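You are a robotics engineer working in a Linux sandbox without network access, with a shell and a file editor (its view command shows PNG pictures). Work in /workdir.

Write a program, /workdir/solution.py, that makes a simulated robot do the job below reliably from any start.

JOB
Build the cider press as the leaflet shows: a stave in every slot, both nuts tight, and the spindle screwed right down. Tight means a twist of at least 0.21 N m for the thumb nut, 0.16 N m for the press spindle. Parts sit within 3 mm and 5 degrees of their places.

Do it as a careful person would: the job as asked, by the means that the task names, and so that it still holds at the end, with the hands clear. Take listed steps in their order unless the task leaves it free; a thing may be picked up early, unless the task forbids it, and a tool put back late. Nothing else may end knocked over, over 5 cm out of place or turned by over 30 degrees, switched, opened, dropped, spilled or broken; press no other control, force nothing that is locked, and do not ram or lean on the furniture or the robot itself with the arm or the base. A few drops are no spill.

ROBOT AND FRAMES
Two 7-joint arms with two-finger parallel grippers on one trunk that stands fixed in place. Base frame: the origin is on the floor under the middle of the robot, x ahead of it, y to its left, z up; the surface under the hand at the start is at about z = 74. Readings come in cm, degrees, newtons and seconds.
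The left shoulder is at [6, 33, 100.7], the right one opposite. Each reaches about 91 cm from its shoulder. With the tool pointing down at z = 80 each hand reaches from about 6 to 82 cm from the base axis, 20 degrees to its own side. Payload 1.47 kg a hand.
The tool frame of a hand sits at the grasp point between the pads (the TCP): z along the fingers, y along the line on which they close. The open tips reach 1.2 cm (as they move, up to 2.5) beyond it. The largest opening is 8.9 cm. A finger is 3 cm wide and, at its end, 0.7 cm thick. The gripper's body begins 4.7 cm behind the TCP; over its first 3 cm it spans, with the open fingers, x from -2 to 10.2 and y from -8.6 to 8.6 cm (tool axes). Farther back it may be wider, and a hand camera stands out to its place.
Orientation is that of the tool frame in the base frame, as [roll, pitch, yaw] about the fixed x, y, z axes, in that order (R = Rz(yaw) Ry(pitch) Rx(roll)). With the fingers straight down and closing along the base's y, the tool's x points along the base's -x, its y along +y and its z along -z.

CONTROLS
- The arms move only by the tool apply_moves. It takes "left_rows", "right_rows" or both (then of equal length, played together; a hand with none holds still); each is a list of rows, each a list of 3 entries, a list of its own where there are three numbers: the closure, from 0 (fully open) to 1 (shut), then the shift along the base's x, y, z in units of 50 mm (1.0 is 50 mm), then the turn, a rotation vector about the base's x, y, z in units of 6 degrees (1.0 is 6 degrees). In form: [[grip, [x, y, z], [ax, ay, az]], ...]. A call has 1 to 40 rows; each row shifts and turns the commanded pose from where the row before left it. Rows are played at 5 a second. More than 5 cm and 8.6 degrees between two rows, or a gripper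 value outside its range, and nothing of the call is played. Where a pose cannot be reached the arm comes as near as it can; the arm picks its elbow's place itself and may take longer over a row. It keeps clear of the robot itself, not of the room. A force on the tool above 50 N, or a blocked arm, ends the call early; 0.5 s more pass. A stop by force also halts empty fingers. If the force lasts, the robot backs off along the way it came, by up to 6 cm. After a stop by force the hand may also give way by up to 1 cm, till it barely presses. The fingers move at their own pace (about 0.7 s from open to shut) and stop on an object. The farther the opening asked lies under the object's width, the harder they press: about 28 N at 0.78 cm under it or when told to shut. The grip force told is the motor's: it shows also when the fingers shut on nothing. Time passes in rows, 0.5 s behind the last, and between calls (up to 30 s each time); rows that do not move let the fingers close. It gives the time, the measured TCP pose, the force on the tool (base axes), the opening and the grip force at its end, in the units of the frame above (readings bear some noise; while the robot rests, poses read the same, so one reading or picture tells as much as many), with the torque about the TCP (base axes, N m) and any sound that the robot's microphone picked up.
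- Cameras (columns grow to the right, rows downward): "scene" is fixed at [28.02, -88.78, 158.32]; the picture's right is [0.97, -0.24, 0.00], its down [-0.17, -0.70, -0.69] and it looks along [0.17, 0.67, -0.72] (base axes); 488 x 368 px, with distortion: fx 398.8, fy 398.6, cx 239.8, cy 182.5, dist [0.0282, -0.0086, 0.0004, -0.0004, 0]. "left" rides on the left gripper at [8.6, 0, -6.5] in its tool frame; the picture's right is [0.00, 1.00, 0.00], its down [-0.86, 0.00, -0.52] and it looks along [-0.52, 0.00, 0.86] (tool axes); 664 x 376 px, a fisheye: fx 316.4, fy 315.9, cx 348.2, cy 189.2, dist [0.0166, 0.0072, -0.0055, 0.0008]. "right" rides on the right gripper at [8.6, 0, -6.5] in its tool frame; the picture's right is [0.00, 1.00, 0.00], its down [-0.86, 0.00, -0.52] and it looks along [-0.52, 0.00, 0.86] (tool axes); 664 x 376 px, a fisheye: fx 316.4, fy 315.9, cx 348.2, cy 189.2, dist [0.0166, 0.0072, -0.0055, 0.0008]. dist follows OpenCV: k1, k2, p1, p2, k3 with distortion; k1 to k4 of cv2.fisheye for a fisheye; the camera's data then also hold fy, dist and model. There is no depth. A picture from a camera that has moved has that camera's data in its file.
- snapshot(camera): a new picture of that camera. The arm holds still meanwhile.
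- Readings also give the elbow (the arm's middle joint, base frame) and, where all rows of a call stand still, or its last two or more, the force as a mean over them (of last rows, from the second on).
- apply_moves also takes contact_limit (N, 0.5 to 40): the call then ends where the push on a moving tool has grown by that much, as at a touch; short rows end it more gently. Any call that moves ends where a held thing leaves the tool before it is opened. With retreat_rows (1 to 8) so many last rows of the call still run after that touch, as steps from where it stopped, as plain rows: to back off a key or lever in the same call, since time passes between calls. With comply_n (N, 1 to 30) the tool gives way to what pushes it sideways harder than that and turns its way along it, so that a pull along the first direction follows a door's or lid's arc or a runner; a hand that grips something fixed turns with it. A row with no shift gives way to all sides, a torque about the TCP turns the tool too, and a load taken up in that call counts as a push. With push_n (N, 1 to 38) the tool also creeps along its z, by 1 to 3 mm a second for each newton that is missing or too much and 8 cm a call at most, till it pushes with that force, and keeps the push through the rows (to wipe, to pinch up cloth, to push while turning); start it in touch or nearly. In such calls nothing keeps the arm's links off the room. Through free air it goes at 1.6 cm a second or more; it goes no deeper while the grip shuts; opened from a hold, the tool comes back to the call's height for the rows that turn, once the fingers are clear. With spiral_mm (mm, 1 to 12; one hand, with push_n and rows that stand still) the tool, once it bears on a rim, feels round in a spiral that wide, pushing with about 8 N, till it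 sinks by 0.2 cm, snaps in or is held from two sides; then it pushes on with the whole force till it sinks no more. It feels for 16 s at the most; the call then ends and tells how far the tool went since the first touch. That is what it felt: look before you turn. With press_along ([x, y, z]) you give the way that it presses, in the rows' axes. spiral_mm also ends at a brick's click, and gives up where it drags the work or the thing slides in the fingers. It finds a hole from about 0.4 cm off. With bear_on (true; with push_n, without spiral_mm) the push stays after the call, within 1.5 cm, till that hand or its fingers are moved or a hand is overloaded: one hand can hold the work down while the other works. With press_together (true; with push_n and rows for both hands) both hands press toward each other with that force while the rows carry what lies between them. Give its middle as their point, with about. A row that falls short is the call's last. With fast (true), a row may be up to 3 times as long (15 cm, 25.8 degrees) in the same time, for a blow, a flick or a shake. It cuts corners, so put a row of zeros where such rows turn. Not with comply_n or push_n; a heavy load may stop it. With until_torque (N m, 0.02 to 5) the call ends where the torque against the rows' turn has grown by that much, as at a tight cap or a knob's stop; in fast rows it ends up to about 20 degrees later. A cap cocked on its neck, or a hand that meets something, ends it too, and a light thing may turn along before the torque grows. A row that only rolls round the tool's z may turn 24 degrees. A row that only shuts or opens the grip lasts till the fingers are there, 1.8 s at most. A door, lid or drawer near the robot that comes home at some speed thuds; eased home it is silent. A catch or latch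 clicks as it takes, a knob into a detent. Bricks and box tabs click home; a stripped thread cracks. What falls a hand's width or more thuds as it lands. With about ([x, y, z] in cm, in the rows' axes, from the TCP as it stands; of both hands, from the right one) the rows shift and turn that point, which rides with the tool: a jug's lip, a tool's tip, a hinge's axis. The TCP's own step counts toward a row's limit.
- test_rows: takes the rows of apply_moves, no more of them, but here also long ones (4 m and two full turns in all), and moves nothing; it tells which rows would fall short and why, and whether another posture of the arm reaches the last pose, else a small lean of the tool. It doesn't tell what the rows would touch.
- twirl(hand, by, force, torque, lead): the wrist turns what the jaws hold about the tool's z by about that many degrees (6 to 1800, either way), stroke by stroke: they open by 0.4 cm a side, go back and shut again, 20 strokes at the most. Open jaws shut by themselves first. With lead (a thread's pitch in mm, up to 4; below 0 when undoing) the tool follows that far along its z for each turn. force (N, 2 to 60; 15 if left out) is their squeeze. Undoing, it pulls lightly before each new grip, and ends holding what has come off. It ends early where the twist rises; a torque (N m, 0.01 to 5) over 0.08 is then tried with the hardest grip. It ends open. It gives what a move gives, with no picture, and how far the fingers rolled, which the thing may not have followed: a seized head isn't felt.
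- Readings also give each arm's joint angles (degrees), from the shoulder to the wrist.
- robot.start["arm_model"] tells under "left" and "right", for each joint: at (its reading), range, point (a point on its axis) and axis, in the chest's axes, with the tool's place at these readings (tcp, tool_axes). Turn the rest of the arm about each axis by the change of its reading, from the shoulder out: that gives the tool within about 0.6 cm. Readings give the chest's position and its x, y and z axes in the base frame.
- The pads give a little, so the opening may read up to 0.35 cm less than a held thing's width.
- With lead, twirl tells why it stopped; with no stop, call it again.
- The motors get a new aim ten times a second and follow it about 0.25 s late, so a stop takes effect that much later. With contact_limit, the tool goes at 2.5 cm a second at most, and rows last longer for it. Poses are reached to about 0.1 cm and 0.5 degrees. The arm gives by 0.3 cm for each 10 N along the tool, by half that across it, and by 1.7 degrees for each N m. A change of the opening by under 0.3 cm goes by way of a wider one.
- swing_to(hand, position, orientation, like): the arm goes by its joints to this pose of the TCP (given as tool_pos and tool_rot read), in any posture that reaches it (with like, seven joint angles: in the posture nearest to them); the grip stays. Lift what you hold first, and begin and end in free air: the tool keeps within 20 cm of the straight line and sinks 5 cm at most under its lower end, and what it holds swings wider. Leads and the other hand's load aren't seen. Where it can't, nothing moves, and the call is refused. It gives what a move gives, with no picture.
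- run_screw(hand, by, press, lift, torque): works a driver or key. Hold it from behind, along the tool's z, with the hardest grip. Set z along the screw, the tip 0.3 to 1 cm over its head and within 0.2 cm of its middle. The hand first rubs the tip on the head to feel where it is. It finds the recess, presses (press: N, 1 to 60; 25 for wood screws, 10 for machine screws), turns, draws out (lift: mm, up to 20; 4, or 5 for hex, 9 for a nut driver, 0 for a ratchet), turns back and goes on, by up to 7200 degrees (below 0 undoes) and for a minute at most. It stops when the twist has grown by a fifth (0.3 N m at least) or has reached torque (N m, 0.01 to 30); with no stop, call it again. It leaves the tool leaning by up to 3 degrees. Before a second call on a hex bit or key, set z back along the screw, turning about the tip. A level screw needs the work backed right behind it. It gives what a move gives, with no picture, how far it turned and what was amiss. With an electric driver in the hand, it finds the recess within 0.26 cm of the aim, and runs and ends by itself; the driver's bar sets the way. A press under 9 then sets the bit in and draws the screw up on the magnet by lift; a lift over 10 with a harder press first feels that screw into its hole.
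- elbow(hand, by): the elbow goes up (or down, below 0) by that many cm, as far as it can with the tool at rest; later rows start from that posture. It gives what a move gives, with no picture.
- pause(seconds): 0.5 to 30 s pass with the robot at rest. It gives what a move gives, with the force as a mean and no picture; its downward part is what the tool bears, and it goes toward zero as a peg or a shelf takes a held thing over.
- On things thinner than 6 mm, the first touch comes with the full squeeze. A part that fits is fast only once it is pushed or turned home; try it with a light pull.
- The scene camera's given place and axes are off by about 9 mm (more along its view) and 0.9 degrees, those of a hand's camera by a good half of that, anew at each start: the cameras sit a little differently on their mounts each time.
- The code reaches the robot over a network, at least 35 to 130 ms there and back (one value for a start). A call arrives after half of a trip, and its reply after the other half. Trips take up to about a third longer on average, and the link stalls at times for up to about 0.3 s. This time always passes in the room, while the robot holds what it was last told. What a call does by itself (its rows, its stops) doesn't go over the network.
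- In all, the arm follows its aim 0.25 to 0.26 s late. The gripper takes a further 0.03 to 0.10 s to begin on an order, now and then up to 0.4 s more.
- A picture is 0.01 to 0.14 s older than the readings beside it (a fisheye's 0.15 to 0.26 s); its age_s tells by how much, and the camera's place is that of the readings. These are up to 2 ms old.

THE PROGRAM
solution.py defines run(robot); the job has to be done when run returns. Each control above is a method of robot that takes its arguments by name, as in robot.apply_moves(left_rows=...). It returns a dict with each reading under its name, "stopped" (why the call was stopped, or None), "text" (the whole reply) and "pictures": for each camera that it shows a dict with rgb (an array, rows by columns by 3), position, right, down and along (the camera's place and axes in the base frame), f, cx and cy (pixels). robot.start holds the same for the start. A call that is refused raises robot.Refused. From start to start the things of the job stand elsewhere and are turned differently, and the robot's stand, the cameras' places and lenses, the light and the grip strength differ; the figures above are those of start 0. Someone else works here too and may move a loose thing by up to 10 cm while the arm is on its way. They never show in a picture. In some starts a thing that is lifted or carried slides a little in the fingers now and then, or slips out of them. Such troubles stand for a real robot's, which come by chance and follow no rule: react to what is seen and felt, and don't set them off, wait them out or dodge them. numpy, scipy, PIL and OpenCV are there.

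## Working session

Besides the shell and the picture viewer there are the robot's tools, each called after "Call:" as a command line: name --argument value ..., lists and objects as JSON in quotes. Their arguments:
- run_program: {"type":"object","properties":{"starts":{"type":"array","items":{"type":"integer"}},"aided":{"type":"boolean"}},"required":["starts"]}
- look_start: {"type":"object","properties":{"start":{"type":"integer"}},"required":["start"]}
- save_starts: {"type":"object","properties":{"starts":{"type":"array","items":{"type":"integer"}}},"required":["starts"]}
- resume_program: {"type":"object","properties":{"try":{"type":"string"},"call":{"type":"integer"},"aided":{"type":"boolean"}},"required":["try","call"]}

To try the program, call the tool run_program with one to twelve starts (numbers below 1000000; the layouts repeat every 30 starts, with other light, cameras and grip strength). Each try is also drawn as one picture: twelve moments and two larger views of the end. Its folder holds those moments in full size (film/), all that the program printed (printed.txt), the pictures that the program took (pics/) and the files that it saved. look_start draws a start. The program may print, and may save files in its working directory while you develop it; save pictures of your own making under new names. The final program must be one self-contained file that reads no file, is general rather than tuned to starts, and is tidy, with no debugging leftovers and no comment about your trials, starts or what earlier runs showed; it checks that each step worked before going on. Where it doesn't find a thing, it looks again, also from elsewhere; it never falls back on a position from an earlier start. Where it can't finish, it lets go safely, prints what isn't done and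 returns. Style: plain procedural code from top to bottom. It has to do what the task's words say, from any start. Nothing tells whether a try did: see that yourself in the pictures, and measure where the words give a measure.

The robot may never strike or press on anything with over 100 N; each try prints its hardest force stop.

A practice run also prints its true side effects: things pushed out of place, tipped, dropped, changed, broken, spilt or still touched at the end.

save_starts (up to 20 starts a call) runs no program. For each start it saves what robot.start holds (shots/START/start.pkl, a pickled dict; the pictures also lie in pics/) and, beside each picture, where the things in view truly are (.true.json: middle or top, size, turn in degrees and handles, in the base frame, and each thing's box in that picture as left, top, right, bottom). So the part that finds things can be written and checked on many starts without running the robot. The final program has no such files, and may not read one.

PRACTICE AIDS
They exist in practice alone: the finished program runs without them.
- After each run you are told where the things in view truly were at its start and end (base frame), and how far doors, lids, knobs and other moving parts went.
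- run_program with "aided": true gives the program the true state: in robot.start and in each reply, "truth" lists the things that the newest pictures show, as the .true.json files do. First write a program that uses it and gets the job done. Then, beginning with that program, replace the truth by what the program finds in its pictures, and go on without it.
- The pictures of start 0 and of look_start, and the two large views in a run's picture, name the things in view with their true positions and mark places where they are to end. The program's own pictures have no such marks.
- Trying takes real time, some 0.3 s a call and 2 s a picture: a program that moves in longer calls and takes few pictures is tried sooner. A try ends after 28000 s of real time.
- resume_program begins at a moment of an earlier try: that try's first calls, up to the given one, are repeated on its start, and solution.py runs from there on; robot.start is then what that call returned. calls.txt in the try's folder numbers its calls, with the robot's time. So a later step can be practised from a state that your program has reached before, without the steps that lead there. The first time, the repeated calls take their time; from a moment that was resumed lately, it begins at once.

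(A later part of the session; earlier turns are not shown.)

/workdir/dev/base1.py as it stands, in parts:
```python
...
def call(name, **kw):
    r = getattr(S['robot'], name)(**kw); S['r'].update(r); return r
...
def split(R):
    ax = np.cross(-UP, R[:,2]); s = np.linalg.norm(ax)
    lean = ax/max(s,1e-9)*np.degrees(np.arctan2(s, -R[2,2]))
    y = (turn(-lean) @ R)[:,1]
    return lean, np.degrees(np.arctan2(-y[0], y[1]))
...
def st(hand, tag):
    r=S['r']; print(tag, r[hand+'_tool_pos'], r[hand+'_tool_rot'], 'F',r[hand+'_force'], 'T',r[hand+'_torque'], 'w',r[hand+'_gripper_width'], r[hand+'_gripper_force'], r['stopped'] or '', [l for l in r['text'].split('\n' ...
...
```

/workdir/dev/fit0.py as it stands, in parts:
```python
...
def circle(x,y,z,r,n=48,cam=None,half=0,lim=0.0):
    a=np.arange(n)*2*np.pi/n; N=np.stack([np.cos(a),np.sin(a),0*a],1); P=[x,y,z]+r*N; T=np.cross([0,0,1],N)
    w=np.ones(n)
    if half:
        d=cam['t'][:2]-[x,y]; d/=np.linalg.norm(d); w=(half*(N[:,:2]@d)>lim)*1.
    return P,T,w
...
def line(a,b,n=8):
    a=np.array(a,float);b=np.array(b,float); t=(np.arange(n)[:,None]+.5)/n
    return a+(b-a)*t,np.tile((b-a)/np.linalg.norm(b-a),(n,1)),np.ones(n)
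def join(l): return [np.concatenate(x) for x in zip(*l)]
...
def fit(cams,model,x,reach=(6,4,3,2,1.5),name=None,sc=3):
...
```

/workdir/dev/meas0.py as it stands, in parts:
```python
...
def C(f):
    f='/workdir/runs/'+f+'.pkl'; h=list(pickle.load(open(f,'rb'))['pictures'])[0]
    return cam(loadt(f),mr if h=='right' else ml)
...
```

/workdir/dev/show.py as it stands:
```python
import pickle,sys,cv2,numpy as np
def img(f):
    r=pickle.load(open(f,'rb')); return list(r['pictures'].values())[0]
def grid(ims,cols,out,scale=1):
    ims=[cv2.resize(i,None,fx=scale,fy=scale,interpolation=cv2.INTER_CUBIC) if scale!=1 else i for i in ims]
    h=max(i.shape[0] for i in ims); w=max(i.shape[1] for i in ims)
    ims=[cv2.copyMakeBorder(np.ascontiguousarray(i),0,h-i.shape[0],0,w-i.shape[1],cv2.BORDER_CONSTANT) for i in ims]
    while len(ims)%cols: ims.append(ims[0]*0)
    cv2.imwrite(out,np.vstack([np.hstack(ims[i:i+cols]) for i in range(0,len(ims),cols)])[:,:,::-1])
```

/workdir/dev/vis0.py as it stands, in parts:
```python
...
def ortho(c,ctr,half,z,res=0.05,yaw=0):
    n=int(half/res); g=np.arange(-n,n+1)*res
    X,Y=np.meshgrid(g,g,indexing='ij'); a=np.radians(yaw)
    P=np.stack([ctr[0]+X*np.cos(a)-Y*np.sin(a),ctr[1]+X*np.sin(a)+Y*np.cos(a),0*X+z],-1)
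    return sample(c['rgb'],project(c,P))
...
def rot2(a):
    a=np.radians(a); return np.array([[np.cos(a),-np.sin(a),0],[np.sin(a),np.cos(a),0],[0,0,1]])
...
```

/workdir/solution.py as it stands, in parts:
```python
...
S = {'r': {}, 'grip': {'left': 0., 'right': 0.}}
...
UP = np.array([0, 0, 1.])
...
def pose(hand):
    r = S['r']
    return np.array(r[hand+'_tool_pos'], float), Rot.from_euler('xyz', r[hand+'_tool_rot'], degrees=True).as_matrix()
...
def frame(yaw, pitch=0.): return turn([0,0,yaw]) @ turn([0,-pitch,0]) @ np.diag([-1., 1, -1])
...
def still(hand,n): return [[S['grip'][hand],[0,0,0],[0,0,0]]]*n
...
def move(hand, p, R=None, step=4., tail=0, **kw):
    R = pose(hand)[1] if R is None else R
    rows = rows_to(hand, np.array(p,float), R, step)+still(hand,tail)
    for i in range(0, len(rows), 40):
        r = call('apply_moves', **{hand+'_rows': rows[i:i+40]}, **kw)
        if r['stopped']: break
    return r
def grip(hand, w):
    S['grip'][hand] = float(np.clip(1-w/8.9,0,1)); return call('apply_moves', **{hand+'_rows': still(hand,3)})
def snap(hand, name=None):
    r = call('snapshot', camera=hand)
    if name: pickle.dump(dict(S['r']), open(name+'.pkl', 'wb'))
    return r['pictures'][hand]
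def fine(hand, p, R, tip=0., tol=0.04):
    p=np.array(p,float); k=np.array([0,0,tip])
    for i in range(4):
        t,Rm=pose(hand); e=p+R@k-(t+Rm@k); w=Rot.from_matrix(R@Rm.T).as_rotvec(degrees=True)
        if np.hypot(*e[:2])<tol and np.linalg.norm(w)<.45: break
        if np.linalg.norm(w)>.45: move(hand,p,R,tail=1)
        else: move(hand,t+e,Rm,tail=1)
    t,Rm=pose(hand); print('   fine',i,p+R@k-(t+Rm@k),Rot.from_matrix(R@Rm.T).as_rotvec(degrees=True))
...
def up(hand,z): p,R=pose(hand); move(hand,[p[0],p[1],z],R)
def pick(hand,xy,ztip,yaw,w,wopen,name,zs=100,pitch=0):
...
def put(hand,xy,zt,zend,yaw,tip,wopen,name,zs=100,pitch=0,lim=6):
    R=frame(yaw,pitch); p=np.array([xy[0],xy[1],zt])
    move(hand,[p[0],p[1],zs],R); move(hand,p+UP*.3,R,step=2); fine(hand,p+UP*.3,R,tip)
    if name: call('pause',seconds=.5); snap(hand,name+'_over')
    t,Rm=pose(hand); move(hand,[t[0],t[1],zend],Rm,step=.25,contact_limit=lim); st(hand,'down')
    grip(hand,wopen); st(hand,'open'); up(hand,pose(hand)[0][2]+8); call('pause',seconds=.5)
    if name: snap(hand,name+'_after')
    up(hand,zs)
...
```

View /workdir/start0/pics/000_scene.png

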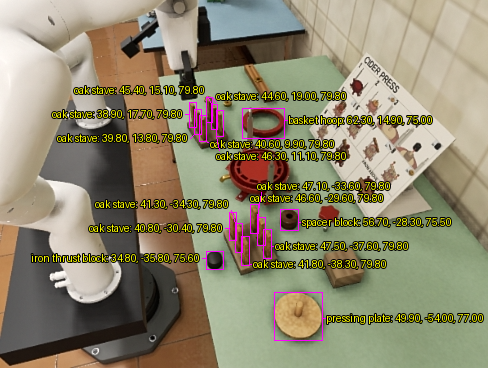

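```bash
cd /workdir; sed -n 410,430p runs/011_start0/calls.txt; ls runs/011_start0; cat runs/011_start0/printed.txt | cut -c1-260; cat > /tmp/a.py <<'E'
import sys; sys.path.insert(0,'/workdir/dev')
from fit0 import *
c=C('011_start0/beam_hover')
o=ortho(c,[67.58,42],20,76.2,.05)
cv2.imwrite('/workdir/view/a.png',np.hstack([o,cv2.copyMakeBorder(c['rgb'],0,801-376,0,0,0)])[:,:,::-1])
E
python3 /tmp/a.py
```

```text
410 592.4 s snapshot
411 594.4 s apply_moves
412 594.4 s snapshot
413 595.4 s apply_moves
414 597.0 s apply_moves
415 600.4 s apply_moves
416 602.4 s apply_moves
417 602.5 s snapshot
418 603.5 s apply_moves
419 604.5 s apply_moves
420 605.4 s apply_moves
421 606.4 s apply_moves
422 612.4 s apply_moves
423 614.0 s apply_moves
424 616.2 s apply_moves
425 616.2 s snapshot
426 619.5 s apply_moves
427 620.5 s apply_moves
428 621.5 s apply_moves
429 622.5 s apply_moves
430 623.5 s apply_moves
beam_after.pkl
beam_held.pkl
beam_hover.pkl
beam_over.pkl
calls.txt
film
film.png
nut_held.pkl
nut_hover.pkl
pics
printed.txt
solution.py
tw0.pkl
tw1.pkl
tw2.pkl
   fine 2 [0.02 0.   0.06] [-0.09 -0.11 -0.26]
   fine 0 [ 0.03 -0.03  0.21] [-0.1  -0.01 -0.36]
at [67.55, 39.47, 76.72] [180.0, 0.1, -86.1] F [-2.0, -1.2, 4.6] T [-0.06, 0.09, 0.01] w 6.28 1.7  []
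gripped [67.75, 39.46, 76.91] [-179.2, 0.1, -86.4] F [0.8, 0.7, 6.2] T [-0.01, -0.01, 0.0] w 2.71 20.3  []
lifted [67.45, 39.46, 98.92] [179.4, -0.1, -86.4] F [0.6, -0.2, -0.2] T [-0.03, 0.01, 0.0] w 2.71 20.5  []
   fine 3 [-0.03 -0.05 -0.04] [-0.   0.1 -0. ]
down [53.49, -10.01, 91.37] [-179.9, 0.1, -90.0] F [-0.6, -0.6, 0.7] T [-0.01, -0.02, -0.02] w 2.71 20.6  []
open [53.49, -10.01, 91.38] [-179.9, 0.0, -90.0] F [-0.1, -0.2, -0.7] T [-0.03, 0.01, 0.0] w 5.48 0.1  []
   fine 3 [ 0.04 -0.07 -0.05] [-0.1 -0.2 -0. ]
   fine 0 [0.03 0.05 0.12] [-0.1 -0.2  0.1]
at [46.45, 32.82, 76.7] [179.8, 0.1, -90.1] F [0.8, 0.0, 0.3] T [0.01, 0.02, -0.03] w 4.96 0.0  []
gripped [46.43, 32.82, 76.7] [-179.8, -0.1, -90.0] F [-0.6, 0.1, -0.4] T [0.01, -0.01, -0.01] w 2.97 28.4  []
lifted [46.67, 32.88, 98.84] [179.8, 0.1, -90.1] F [-1.2, -0.7, -0.8] T [0.01, 0.0, -0.05] w 2.97 27.9  []
   fine 2 [ 0.01 -0.04 -0.08] [ 0.1 -0.1  0. ]
touch [53.48, 0.38, 94.64] [-179.9, -0.2, -90.0] F [3.6, -1.3, -0.6] T [-0.05, -0.08, 0.02] w 2.97 27.7 stopped in row 11 (left hand): the force on the tool changed by as much as was asked; the commanded pose now lies on the row's line, as far along as the too
nut bottom 91.8175690959136
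twirl {'by': 360, 'lead': 1.25} [53.51, 0.42, 94.51] [-179.9, 0.1, -89.7] F [0.5, -1.2, 0.6] T [-0.01, 0.01, 0.02] w 4.47 0.1  []
      ['time_s: 690.0', 'fingers rolled: 360.0', 'strokes: 4'] ['stopped', 'text', 'time_s', 'fingers rolled', 'strokes', 'pictures']
nut bottom 91.6875690959136
twirl {'by': 360, 'lead': 1.25} [53.51, 0.39, 94.33] [180.0, 0.4, -89.6] F [0.2, 0.4, -0.4] T [0.03, 0.0, 0.03] w 4.47 0.1  []
      ['time_s: 718.7', 'fingers rolled: 360.0', 'strokes: 4'] ['stopped', 'text', 'time_s', 'fingers rolled', 'strokes', 'pictures']
nut bottom 91.5075690959136
twirl {'by': 360, 'lead': 1.25} [53.5, 0.42, 94.21] [-179.6, 0.4, -89.8] F [-0.3, 0.0, 0.1] T [-0.02, -0.02, 0.02] w 4.47 0.1  []
      ['time_s: 747.6', 'fingers rolled: 360.0', 'strokes: 4'] ['stopped', 'text', 'time_s', 'fingers rolled', 'strokes', 'pictures']
nut bottom 91.38756909591359
```

View /workdir/view/a.png

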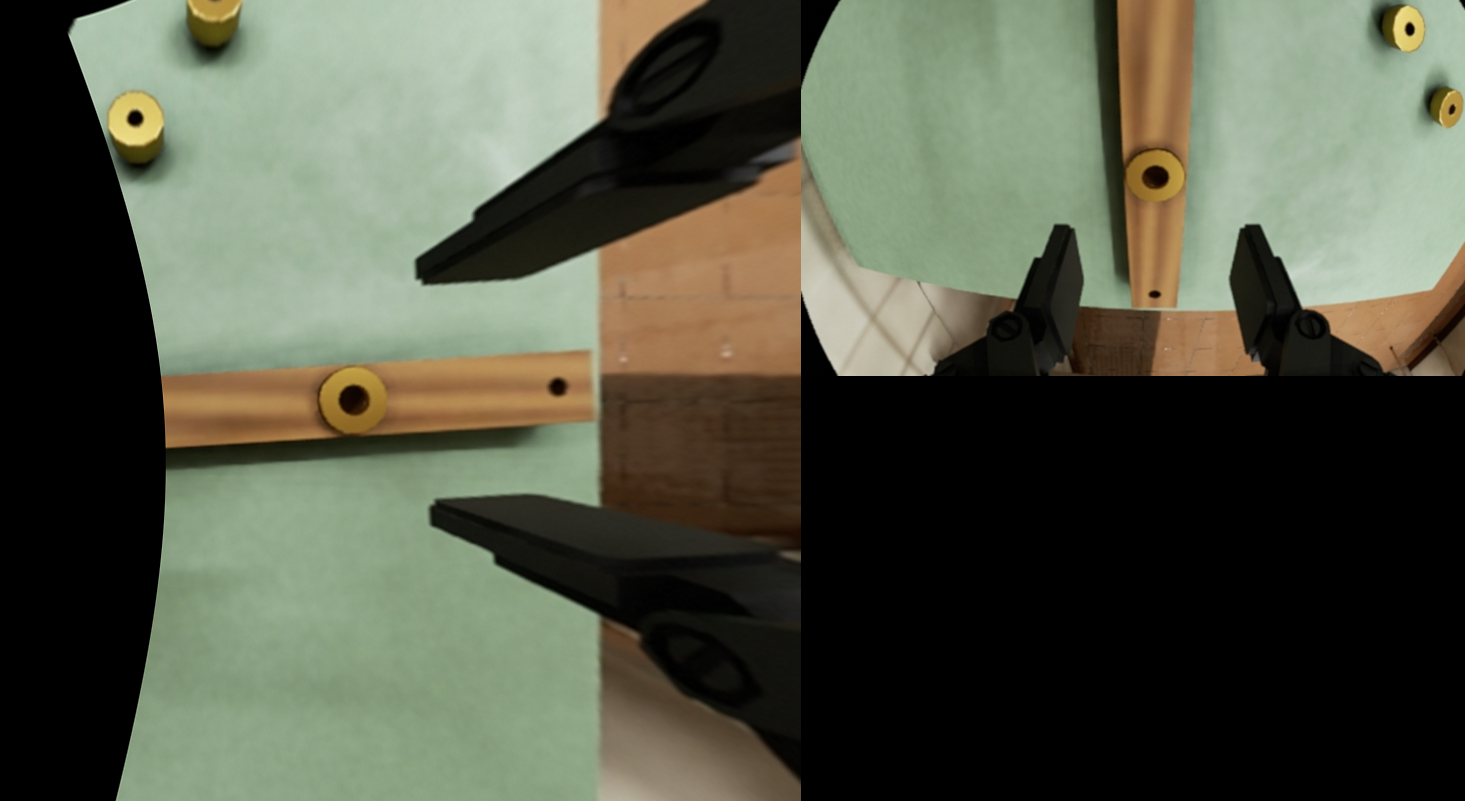

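```bash
cd /workdir; cat > /tmp/a.py <<'E'
import sys; sys.path.insert(0,'/workdir/dev')
from fit0 import *
ims=[]
for n in ('beam_held','nut_hover'):
    c=C('011_start0/'+n)
    ims+=[ortho(c,[67.58,39.44],16,76.2,.06),c['rgb']]
grid(ims,2,'/workdir/view/a.png')
E
python3 /tmp/a.py; ls runs/011_start0/film runs/011_start0/pics
```

```text
runs/011_start0/film:
00_482s.png
01_510s.png
02_510s.png
03_538s.png
04_569s.png
05_600s.png
06_600s.png
07_633s.png
08_690s.png
09_748s.png
10_748s.png
11_749s.png

runs/011_start0/pics:
462_left.json
462_left.png
468_left.json
468_left.png
476_left.json
476_left.png
484_left.json
484_left.png
490_left.json
490_left.png
495_left.json
495_left.png
505_left.json
505_left.png
514_left.json
514_left.png
517_left.json
517_left.png
521_left.json
521_left.png
```

View /workdir/view/a.png

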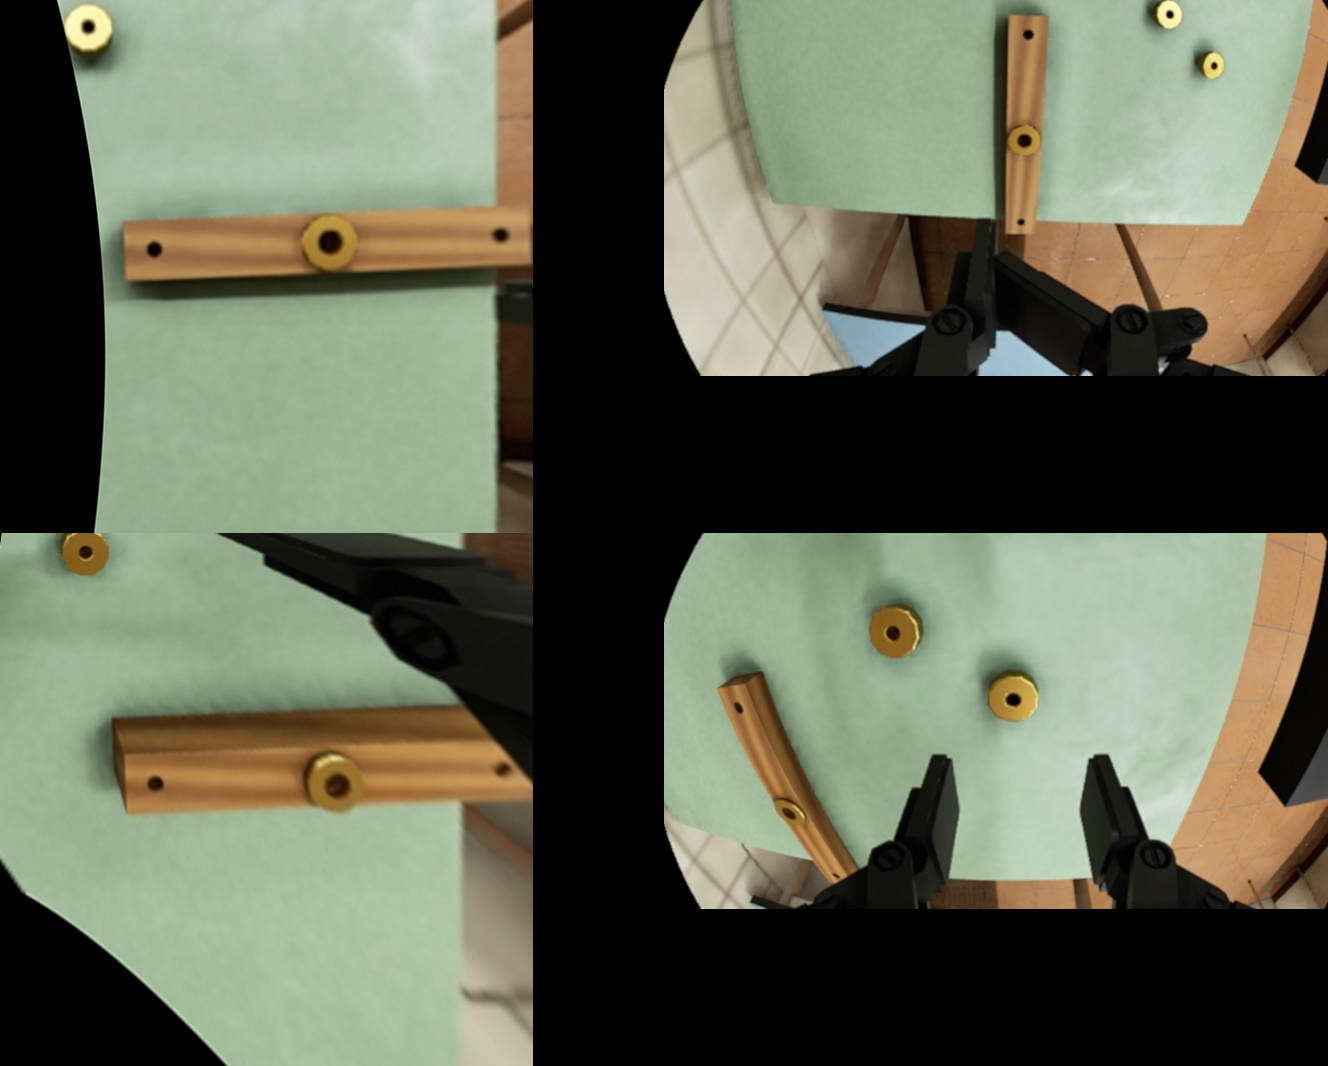

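```bash
cd /workdir
cat > /tmp/a.py <<'E'
import sys; sys.path.insert(0,'/workdir/dev')
from fit0 import *
K=lambda *l:[C('011_start0/'+n) for n in l]
def beam(x,c):
    R=rot2(x[2]); o=np.array([x[0],x[1],0]); f=lambda a,b,z:o+R@[a,b,z]; hl,hw,z=12.2,1.8,76.22
    return join([line(f(-hl,hw,z),f(-3,hw,z)),line(f(3,hw,z),f(hl,hw,z)),line(f(-hl,-hw,z),f(-3,-hw,z)),line(f(3,-hw,z),f(hl,-hw,z)),line(f(hl,-hw,z),f(hl,hw,z),4),line(f(-hl,-hw,z),f(-hl,hw,z),4),
      circle(*f(10.4,0,z),.455,12),circle(*f(-10.4,0,z),.455,12),circle(*f(0,0,76.6),.74,16),circle(*f(0,0,76.6),1.6,16,c,-1,-.3)])
x,im=fit(K('beam_held'),beam,[66.2,43.3,92.5],(6,4,3,2,1.5),'beam')
E
python3 /tmp/a.py
cp dev/base1.py solution.py; cat >> solution.py <<'E'

def tw(h,**kw):
    r=call('twirl',hand=h,**kw); st(h,'twirl %s'%kw); print('     ',[l for l in r['text'].split('\n') if not l.startswith(('left_','right_','chest'))], [k for k in r if not k.startswith(('left_','right_','chest'))]); return r
E
```

```text
beam [66.155 43.111 92.317] med 0.21 92
```

```bash
cd /workdir; cp solution.py dev/base2.py; cat >> solution.py <<'E'
def run(robot):
    S['robot'] = robot; S['r'].update(robot.start); S['grip']={'left':1.,'right':0}
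    B=np.array([53.5,-10.]); h='left'
    grip(h,7)
    z=pick(h,[66.155,43.11],74.6,92.317,3.6,6.5,'beam',99)
    put(h,B,z+18.6+.2,z+14.5,90,3,5.5,'beam',99)
    print('beam bottom',pose(h)[0][2]-z+74)
    z=pick(h,[46.48,32.87],74.4,90,2.9,5,'nut',99)
    R=frame(90); p=np.array([53.5,.4,z+18.6])
    move(h,p+UP*3,R); move(h,p+UP*.5,R); fine(h,p+UP*.5,R,2.5); t,Rm=pose(h)
    move(h,t-UP*2,Rm,step=.1,contact_limit=3); st(h,'touch'); print('nut bottom',pose(h)[0][2]-z+74)
    for i in range(4):
        r=tw(h,by=720,lead=1.25,torque=.3); print('nut bottom',pose(h)[0][2]-z+74); call('pause',seconds=.5); snap(h,'tw%d'%i)
        if r['stopped']: break
E
```

```text
(no output)
```

Call:
resume_program --try "011_start0" --call 425

```text
start 0: the program ran to its end; ended at 862 s after 58 calls; force stops 0; side effects: none; picture: runs/012_start0/film.png
truly, at the start (base frame, cm): oak stave middle [38.9, 17.7, 79.8], turned -78.0 degrees; oak stave middle [39.8, 13.8, 79.8], turned -78.0 degrees; oak stave middle [40.6, 9.9, 79.8], turned -78.0 degrees; oak stave middle [44.6, 19.0, 79.8], turned -78.0 degrees; oak stave middle [45.4, 15.1, 79.8], turned -78.0 degrees; oak stave middle [46.3, 11.1, 79.8], turned -78.0 degrees; oak stave middle [40.8, -30.4, 79.8], turned -83.0 degrees; oak stave middle [41.3, -34.3, 79.8], turned -83.0 degrees; oak stave middle [41.8, -38.3, 79.8], turned -83.0 degrees; oak stave middle [46.6, -29.6, 79.8], turned -83.0 degrees; oak stave middle [47.1, -33.6, 79.8], turned -83.0 degrees; oak stave middle [47.5, -37.6, 79.8], turned -83.0 degrees; pressing plate middle [49.9, -54.0, 77.0], turned -99.0 degrees; spacer block middle [56.7, -28.3, 75.5], turned 168.0 degrees; iron thrust block middle [34.8, -35.8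, 75.6], turned -171.0 degrees; basket hoop middle [62.3, 14.9, 75.0], turned -119.0 degrees
truly, at the end (base frame, cm): oak stave middle [58.7, -7.0, 81.8], turned -60.0 degrees; oak stave middle [56.5, -4.8, 81.8], turned -30.0 degrees; oak stave middle [53.5, -4.0, 81.8], turned 180.0 degrees; oak stave middle [50.5, -4.8, 81.8], turned -150.0 degrees; oak stave middle [48.3, -7.0, 81.8], turned -120.0 degrees; oak stave middle [47.5, -10.0, 81.8], turned -90.0 degrees; oak stave middle [59.5, -10.0, 81.8], turned -90.0 degrees; oak stave middle [58.7, -13.0, 81.8], turned -120.0 degrees; oak stave middle [41.8, -38.3, 79.8], turned -83.0 degrees; oak stave middle [53.5, -16.0, 81.8], turned 0.0 degrees; oak stave middle [50.5, -15.2, 81.8], turned -30.0 degrees; oak stave middle [48.3, -13.0, 81.8], turned -60.0 degrees; pressing plate middle [53.5, -10.0, 81.8], turned -9.0 degrees; spacer block middle [53.6, -10.0, 81.7], turned 8.0 degrees; iron thrust block middle [53.6, -10.0, 84.8], turned -121.0 degrees; basket hoop middle [53.6, -10.1, 86.5], turned -121.0 degrees
down [53.52, -10.12, 94.12] [-179.9, 0.0, -90.1] F [0.5, -0.4, 1.3] T [0.21, 0.02, 0.0] w 3.56 28.3 stopped in row 11 (left hand): the force on the tool changed by as much as was asked; the commanded pose now lies on the row's line, as far along as the tool got []
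open [53.52, -10.13, 94.12] [-179.9, 0.0, -90.1] F [-0.1, -0.6, 0.1] T [0.01, 0.02, -0.02] w 5.45 0.0  []
beam bottom 95.97413601349979
   fine 3 [-0.02  0.07 -0.04] [ 0.1  0.2 -0.3]
   fine 0 [ 0.01 -0.04  0.1 ] [0.1 0.1 0.2]
at [46.47, 32.91, 76.77] [-179.9, -0.1, -90.2] F [-0.1, 0.6, 0.2] T [0.01, 0.03, -0.01] w 4.97 0.1  []
gripped [46.46, 32.91, 76.76] [-179.9, -0.1, -90.2] F [1.1, -0.2, 0.3] T [0.01, -0.01, 0.02] w 3.02 28.0  []
lifted [46.57, 32.97, 99.04] [-179.8, 0.0, -89.7] F [-0.6, 0.3, -0.4] T [0.03, 0.01, -0.02] w 3.02 27.7  []
   fine 3 [-0.03 -0.02 -0.11] [ 0.   0.3 -0. ]
touch [53.46, 0.28, 95.29] [180.0, 0.1, -90.1] F [-0.1, 0.2, 0.0] T [-0.02, -0.01, 0.03] w 2.96 27.8 stopped in row 7 (left hand): the force on the tool changed by as much as was asked; the commanded pose now lies on the row's line, as far along as the tool got []
nut bottom 92.41756909591359
twirl {'by': 720, 'lead': 1.25, 'torque': 0.3} [53.51, 0.39, 95.05] [179.6, -0.2, -90.7] F [-0.7, -0.5, -0.8] T [-0.03, 0.0, 0.02] w 4.48 0.1  []
      ['time_s: 725.4', 'fingers rolled: 720.0', 'strokes: 6'] ['stopped', 'text', 'time_s', 'fingers rolled', 'strokes', 'pictures']
nut bottom 92.17756909591358
twirl {'by': 720, 'lead': 1.25, 'torque': 0.3} [53.54, 0.45, 94.73] [178.9, 0.1, -90.8] F [-0.3, -0.8, -0.5] T [0.0, -0.02, -0.01] w 4.48 0.0  []
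      ['time_s: 778.3', 'fingers rolled: 720.0', 'strokes: 6'] ['stopped', 'text', 'time_s', 'fingers rolled', 'strokes', 'pictures']
nut bottom 91.85756909591359
twirl {'by': 720, 'lead': 1.25, 'torque': 0.3} [53.55, 0.39, 94.55] [178.5, 0.1, -91.0] F [0.9, -0.1, -0.4] T [0.02, -0.03, 0.0] w 4.51 0.0  []
      ['time_s: 828.9', 'fingers rolled: 720.0', 'strokes: 6'] ['stopped', 'text', 'time_s', 'fingers rolled', 'strokes', 'pictures']
nut bottom 91.67756909591358
twirl {'by': 720, 'lead': 1.25, 'torque': 0.3} [53.53, 0.41, 94.48] [179.1, 1.9, -28.9] F [-0.8, 0.2, -0.3] T [0.0, -0.01, 0.01] w 4.36 0.1 the twist at the wrist rose to the torque asked for []
      ['time_s: 860.8', 'fingers rolled: 113.0', 'strokes: 5', 'stopped: the twist at the wrist rose to the torque asked for'] ['stopped', 'text', 'time_s', 'fingers rolled', 'strokes', 'pictures']
nut bottom 91.60756909591359
```

```bash
cd /workdir; cut -c1-220 runs/012_start0/printed.txt | head -12; cat > /tmp/a.py <<'E'
import sys; sys.path.insert(0,'/workdir/dev')
from show import *
grid([img('/workdir/runs/012_start0/%s.pkl'%n)['rgb'] for n in('beam_held','beam_over','beam_after','nut_held','tw0','tw3')],2,'/workdir/view/a.png')
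E
python3 /tmp/a.py
```

```text
   fine 0 [-0.03 -0.02  0.12] [0.2  0.01 0.32]
   fine 1 [ 0.   -0.05  0.1 ] [ 0.2   0.11 -0.28]
at [66.15, 43.16, 76.93] [-179.9, -0.2, -87.4] F [0.2, 0.3, -0.8] T [-0.01, 0.0, 0.01] w 6.47 0.1  []
gripped [66.12, 43.13, 76.92] [-179.8, 0.2, -87.5] F [-0.8, -0.5, -0.2] T [-0.15, 0.0, -0.03] w 3.56 27.9  []
lifted [65.97, 43.19, 99.09] [179.9, 0.1, -87.9] F [-0.5, 0.9, -1.8] T [-0.02, -0.01, 0.0] w 3.56 27.5  []
   fine 3 [-0.03  0.09 -0.  ] [0.  0.1 0.1]
down [53.52, -10.12, 94.12] [-179.9, 0.0, -90.1] F [0.5, -0.4, 1.3] T [0.21, 0.02, 0.0] w 3.56 28.3 stopped in row 11 (left hand): the force on the tool changed by as much as was asked; the commanded pose now lies on the
open [53.52, -10.13, 94.12] [-179.9, 0.0, -90.1] F [-0.1, -0.6, 0.1] T [0.01, 0.02, -0.02] w 5.45 0.0  []
beam bottom 95.97413601349979
   fine 3 [-0.02  0.07 -0.04] [ 0.1  0.2 -0.3]
   fine 0 [ 0.01 -0.04  0.1 ] [0.1 0.1 0.2]
at [46.47, 32.91, 76.77] [-179.9, -0.1, -90.2] F [-0.1, 0.6, 0.2] T [0.01, 0.03, -0.01] w 4.97 0.1  []
```

View /workdir/view/a.png

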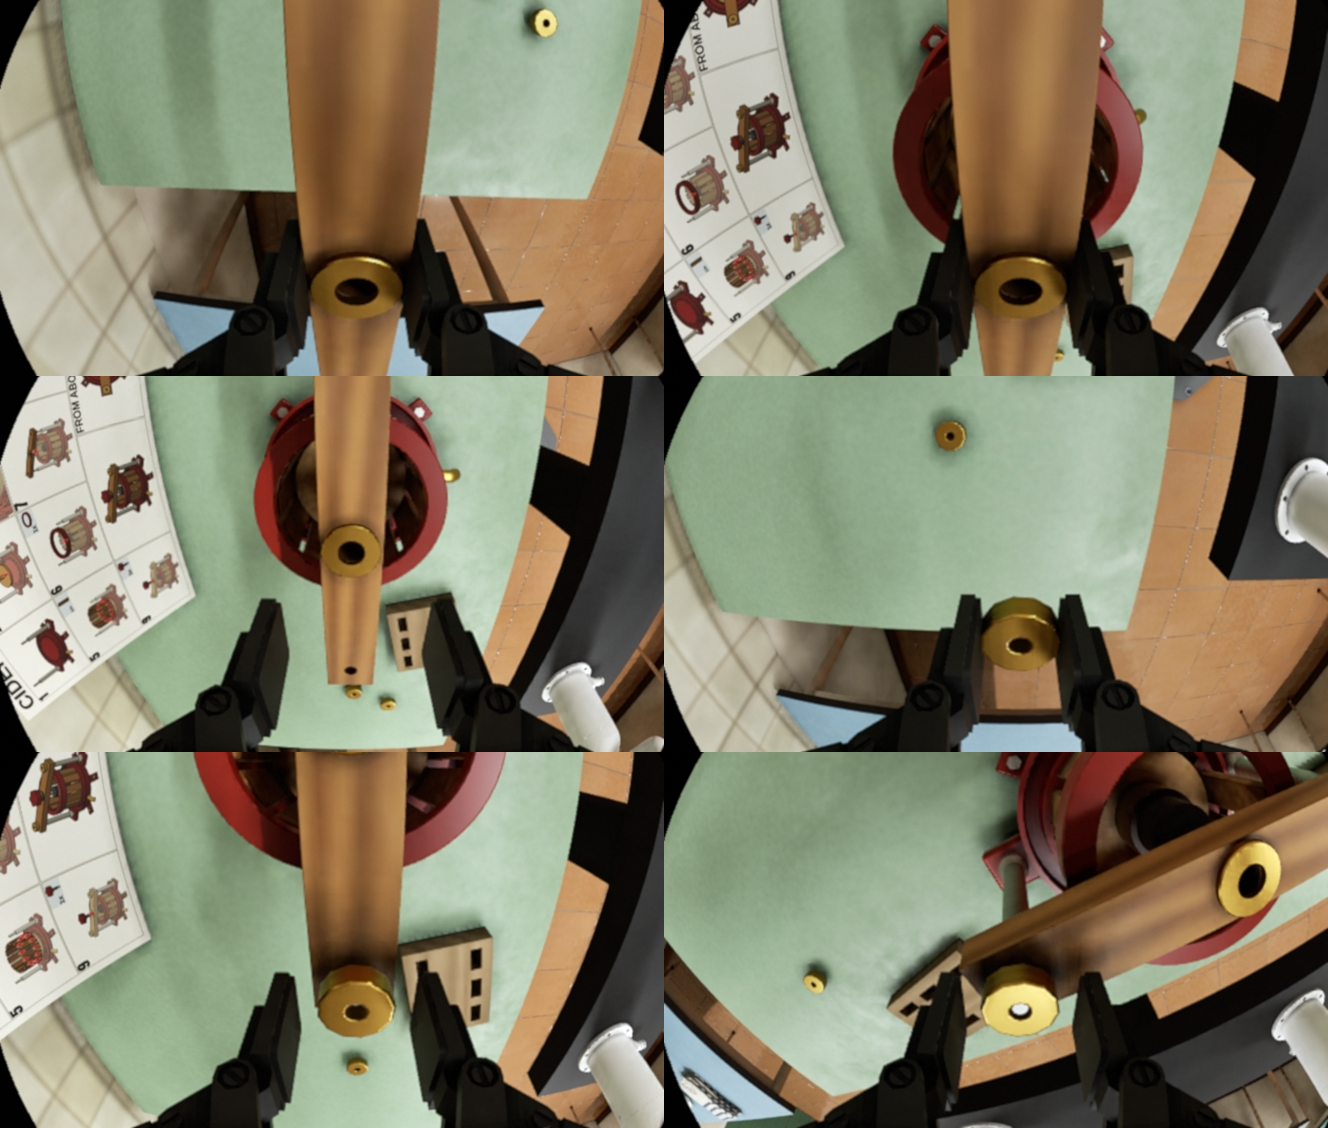

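View /workdir/runs/012_start0/film.png

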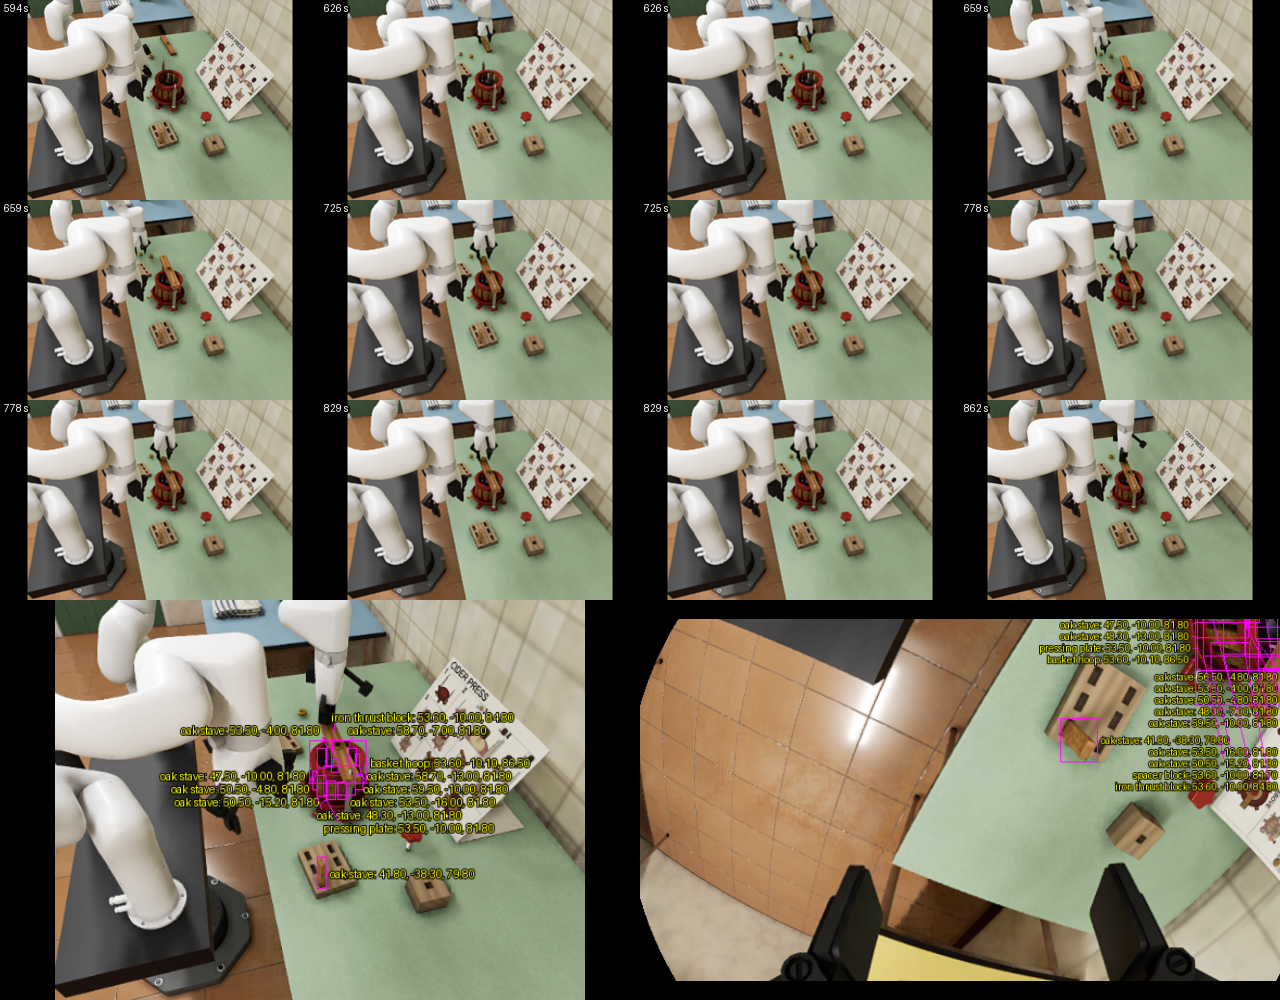

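```bash
cd /workdir; cat > /tmp/a.py <<'E'
import sys; sys.path.insert(0,'/workdir/dev')
from fit0 import *
K=lambda *l:[C('012_start0/'+n) for n in l]
def beam(x,c):
    R=rot2(x[2])@Rot.from_euler('y',x[4],degrees=True).as_matrix(); o=np.array([x[0],x[1],x[3]]); f=lambda a,b,z:o+R@[a,b,z]; hl,hw,z=12.2,1.8,0
    return join([line(f(-hl,hw,z),f(-3,hw,z)),line(f(3,hw,z),f(hl,hw,z)),line(f(-hl,-hw,z),f(-3,-hw,z)),line(f(3,-hw,z),f(hl,-hw,z)),line(f(hl,-hw,z),f(hl,hw,z),4),
      circle(*f(10.4,0,z),.455,12),circle(*f(0,0,.38),.74,16),circle(*f(0,0,.38),1.6,16,c,-1,-.3)])
out=[]
for z in (91.2,92.2,93.4):
  x,im=fit(K('beam_after'),beam,[53.5,-10,90,z,0],(6,4,3,2,1.5),'beam'); out+=im
for n in ('tw0','tw1','tw2','tw3'):
    c=K(n)[0]
    x,im=fit([c],lambda x,c:join([circle(53.5+x[1],.4,x[0],1.47,24,c,-1,-.1),circle(53.5+x[1],.4,x[0],.41,12)]),[93.3,0],(8,6,4,3,2,1.5),n); out+=im
grid(out,4,'/workdir/view/a.png',.8)
E
python3 /tmp/a.py
```

```text
beam [ 53.495 -10.981  89.703  93.446  -0.781] med 0.19 46
beam [ 53.5   -10.854  89.714  93.496  -0.508] med 0.22 43
beam [53.503 -9.871 89.727 93.409 -0.084] med 0.14 72
tw0 [93.338  0.003] med 0.36 27
tw1 [93.082  0.008] med 0.38 26
tw2 [92.824  0.027] med 0.33 27
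tw3 [92.805 -0.052] med 0.39 27
```

View /workdir/view/a.png

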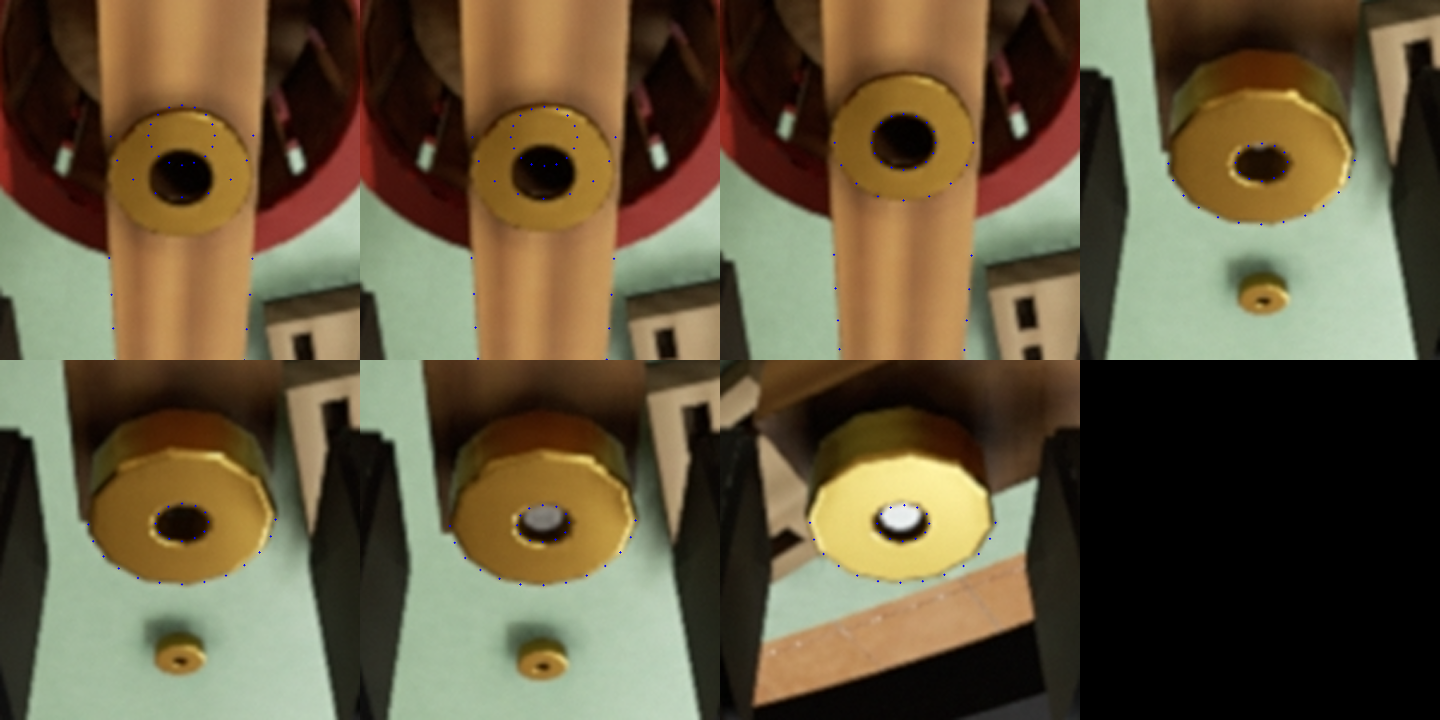

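```bash
cd /workdir
tail -3 runs/012_start0/calls.txt; sed -n 426,455p runs/012_start0/calls.txt | tr '\n' ';'
cp dev/base2.py solution.py; cat >> solution.py <<'E'
def run(robot):
    S['robot'] = robot; S['r'].update(robot.start); S['grip']={'left':.5,'right':0}
    B=np.array([53.5,-10.]); h='left'
    up(h,102)
    z=pick(h,[52.98,28.75],74.4,90,2.9,5,None,99)
    put(h,[34,0],z+.5,z-.3,90,3,5,None,99,lim=3)
    move(h,[30,42,108],frame(60)); h='right'
    z=pick(h,[34,0],74.4,-90,2.9,5,'nut',99)
    R=frame(-90); p=np.array([53.5,-20.4,z+18.6])
    move(h,p+UP*3,R); move(h,p+UP*.5,R); fine(h,p+UP*.5,R,2.5); t,Rm=pose(h)
    move(h,t-UP*2,Rm,step=.1,contact_limit=3); st(h,'touch'); print('nut bottom',pose(h)[0][2]-z+74)
    t,Rm=pose(h); call('apply_moves',right_rows=still(h,5),push_n=5); st(h,'push'); print('nut bottom',pose(h)[0][2]-z+74)
    for i in range(3):
        r=tw(h,by=1440,lead=1.25,torque=.32); print('nut bottom',pose(h)[0][2]-z+74); call('pause',seconds=.5); snap(h,'tw%d'%i)
        if r['stopped']: break
    up(h,104)
    z=pick(h,[65.18,-33.22],79.7,-5.4-120,4.72,7,'spindle',104)
    R=frame(-65.4); p=np.array([53.5,-10,z+17.6])
    move(h,p+UP*3,R); move(h,p+UP*.5,R); fine(h,p+UP*.5,R,8); t,Rm=pose(h); call('pause',seconds=.5); snap(h,'sp_over')
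    move(h,t-UP*4,Rm,step=.15,contact_limit=4); st(h,'touch'); print('tip',pose(h)[0][2]-z+74)
    call('apply_moves',right_rows=still(h,5),push_n=5); st(h,'push'); print('tip',pose(h)[0][2]-z+74)
    for i in range(2):
        r=tw(h,by=360,lead=2.5,torque=.25); print('tip',pose(h)[0][2]-z+74); call('pause',seconds=.5); snap(h,'sp%d'%i)
        if r['stopped']: break
E
```

```text
481 860.8 s twirl
482 861.9 s pause
483 862.0 s snapshot
426 617.8 s apply_moves;427 619.2 s apply_moves;428 620.8 s apply_moves;429 623.5 s apply_moves;430 623.6 s snapshot;431 624.7 s apply_moves;432 625.7 s apply_moves;433 626.7 s apply_moves;434 628.3 s apply_moves;435 629.9 s apply_moves;436 632.0 s apply_moves;437 632.1 s snapshot;438 635.6 s apply_moves;439 636.6 s apply_moves;440 637.6 s apply_moves;441 638.6 s apply_moves;442 639.5 s apply_moves;443 640.5 s apply_moves;444 641.6 s pause;445 641.7 s snapshot;446 644.5 s apply_moves;447 646.1 s apply_moves;448 647.2 s apply_moves;449 648.3 s pause;450 648.4 s snapshot;451 649.9 s apply_moves;452 651.9 s apply_moves;453 654.6 s apply_moves;454 656.6 s apply_moves;455 656.7 s snapshot;
```

Call:
resume_program --try "012_start0" --call 483

```text
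start 0: the program ran to its end; ended at 1094 s after 80 calls; force stops 0; side effects: none; picture: runs/013_start0/film.png
truly, at the start (base frame, cm): oak stave middle [38.9, 17.7, 79.8], turned -78.0 degrees; oak stave middle [39.8, 13.8, 79.8], turned -78.0 degrees; oak stave middle [40.6, 9.9, 79.8], turned -78.0 degrees; oak stave middle [44.6, 19.0, 79.8], turned -78.0 degrees; oak stave middle [45.4, 15.1, 79.8], turned -78.0 degrees; oak stave middle [46.3, 11.1, 79.8], turned -78.0 degrees; oak stave middle [40.8, -30.4, 79.8], turned -83.0 degrees; oak stave middle [41.3, -34.3, 79.8], turned -83.0 degrees; oak stave middle [41.8, -38.3, 79.8], turned -83.0 degrees; oak stave middle [46.6, -29.6, 79.8], turned -83.0 degrees; oak stave middle [47.1, -33.6, 79.8], turned -83.0 degrees; oak stave middle [47.5, -37.6, 79.8], turned -83.0 degrees; pressing plate middle [49.9, -54.0, 77.0], turned -99.0 degrees; spacer block middle [56.7, -28.3, 75.5], turned 168.0 degrees; iron thrust block middle [34.8, -35.8, 75.6], turned -171.0 degrees; basket hoop middle [62.3, 14.9, 75.0], turned -119.0 degrees
truly, at the end (base frame, cm): oak stave middle [58.7, -7.0, 81.8], turned -60.0 degrees; oak stave middle [56.5, -4.8, 81.8], turned -30.0 degrees; oak stave middle [53.5, -4.0, 81.8], turned 180.0 degrees; oak stave middle [50.5, -4.8, 81.8], turned -150.0 degrees; oak stave middle [48.3, -7.0, 81.8], turned -120.0 degrees; oak stave middle [47.5, -10.0, 81.8], turned -90.0 degrees; oak stave middle [59.5, -10.0, 81.8], turned -90.0 degrees; oak stave middle [58.7, -13.0, 81.8], turned -120.0 degrees; oak stave middle [41.8, -38.3, 79.8], turned -83.0 degrees; oak stave middle [53.5, -16.0, 81.8], turned 0.0 degrees; oak stave middle [50.5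, -15.2, 81.8], turned -30.0 degrees; oak stave middle [48.3, -13.0, 81.8], turned -60.0 degrees; pressing plate middle [53.5, -10.0, 81.8], turned -9.0 degrees; spacer block middle [53.6, -10.0, 81.7], turned 8.0 degrees; iron thrust block middle [53.6, -10.0, 84.8], turned -121.0 degrees; basket hoop middle [53.6, -10.1, 86.5], turned -121.0 degrees
32} [53.52, -20.41, 94.72] [180.0, 0.8, -140.6] F [-0.4, -0.3, 0.8] T [-0.01, 0.0, -0.01] w 4.21 0.0  []
      ['time_s: 901.3', 'fingers rolled: 1130.0', 'strokes: 7'] ['stopped', 'text', 'time_s', 'fingers rolled', 'strokes', 'pictures']
nut bottom 91.84756909591358
twirl {'by': 1440, 'lead': 1.25, 'torque': 0.32} [53.46, -20.38, 94.45] [-179.2, 0.1, -140.5] F [0.3, -0.2, 0.3] T [-0.02, 0.02, 0.01] w 4.21 0.1  []
      ['time_s: 962.0', 'fingers rolled: 900.0', 'strokes: 6'] ['stopped', 'text', 'time_s', 'fingers rolled', 'strokes', 'pictures']
nut bottom 91.57756909591359
twirl {'by': 1440, 'lead': 1.25, 'torque': 0.32} [53.52, -20.36, 94.41] [179.4, -0.7, 13.6] F [0.8, 0.3, 0.8] T [0.0, 0.02, 0.0] w 4.21 0.1 the twist at the wrist rose to the torque asked for []
      ['time_s: 1006.3', 'fingers rolled: 364.0', 'strokes: 5', 'stopped: the twist at the wrist rose to the torque asked for'] ['stopped', 'text', 'time_s', 'fingers rolled', 'strokes', 'pictures']
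nut bottom 91.53756909591358
   fine 3 [-0.07  0.06  0.  ] [-0.2  -0.11 -0.  ]
   fine 1 [-0.04 -0.04  0.  ] [-0.2  -0.11 -0.  ]
at [65.22, -33.18, 82.0] [-179.8, -0.1, 54.6] F [0.4, -0.4, -0.1] T [0.0, 0.0, 0.0] w 7.01 0.1  []
gripped [65.21, -33.18, 81.99] [179.9, -0.1, 54.6] F [-0.5, 0.0, -0.3] T [0.0, 0.01, -0.01] w 4.86 27.9  []
lifted [65.11, -33.35, 104.12] [180.0, -0.1, 54.6] F [0.7, -0.1, -2.0] T [0.01, -0.03, 0.02] w 4.86 27.8  []
   fine 3 [-0.01 -0.05 -0.05] [-0.13  0.05 -0.2 ]
touch [53.48, -9.95, 96.23] [-179.9, -0.2, 114.9] F [-3.0, 0.6, -3.7] T [0.03, -0.06, -0.03] w 4.86 27.7 stopped in row 27 (right hand): the force on the tool changed by as much as was asked; the commanded pose now lies on the row's line, as far along as the tool got []
tip 88.22732143157819
push [53.48, -9.95, 96.23] [-179.9, -0.2, 114.9] F [-5.4, -1.0, 4.0] T [-0.08, 0.1, -0.02] w 4.86 28.2  []
tip 88.22732143157819
twirl {'by': 360, 'lead': 2.5, 'torque': 0.25} [53.47, -9.97, 95.83] [-179.7, -0.2, -65.0] F [0.5, -0.2, 0.0] T [0.0, 0.02, 0.0] w 7.17 0.0  []
      ['time_s: 1063.4', 'fingers rolled: 360.0', 'strokes: 3'] ['stopped', 'text', 'time_s', 'fingers rolled', 'strokes', 'pictures']
tip 87.82732143157818
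twirl {'by': 360, 'lead': 2.5, 'torque': 0.25} [53.5, -10.06, 95.52] [-179.5, -0.9, -64.3] F [0.3, -0.8, 0.6] T [-0.04, -0.02, -0.03] w 7.17 0.1  []
      ['time_s: 1092.5', 'fingers rolled: 360.0', 'strokes: 3'] ['stopped', 'text', 'time_s', 'fingers rolled', 'strokes', 'pictures']
tip 87.51732143157818
```

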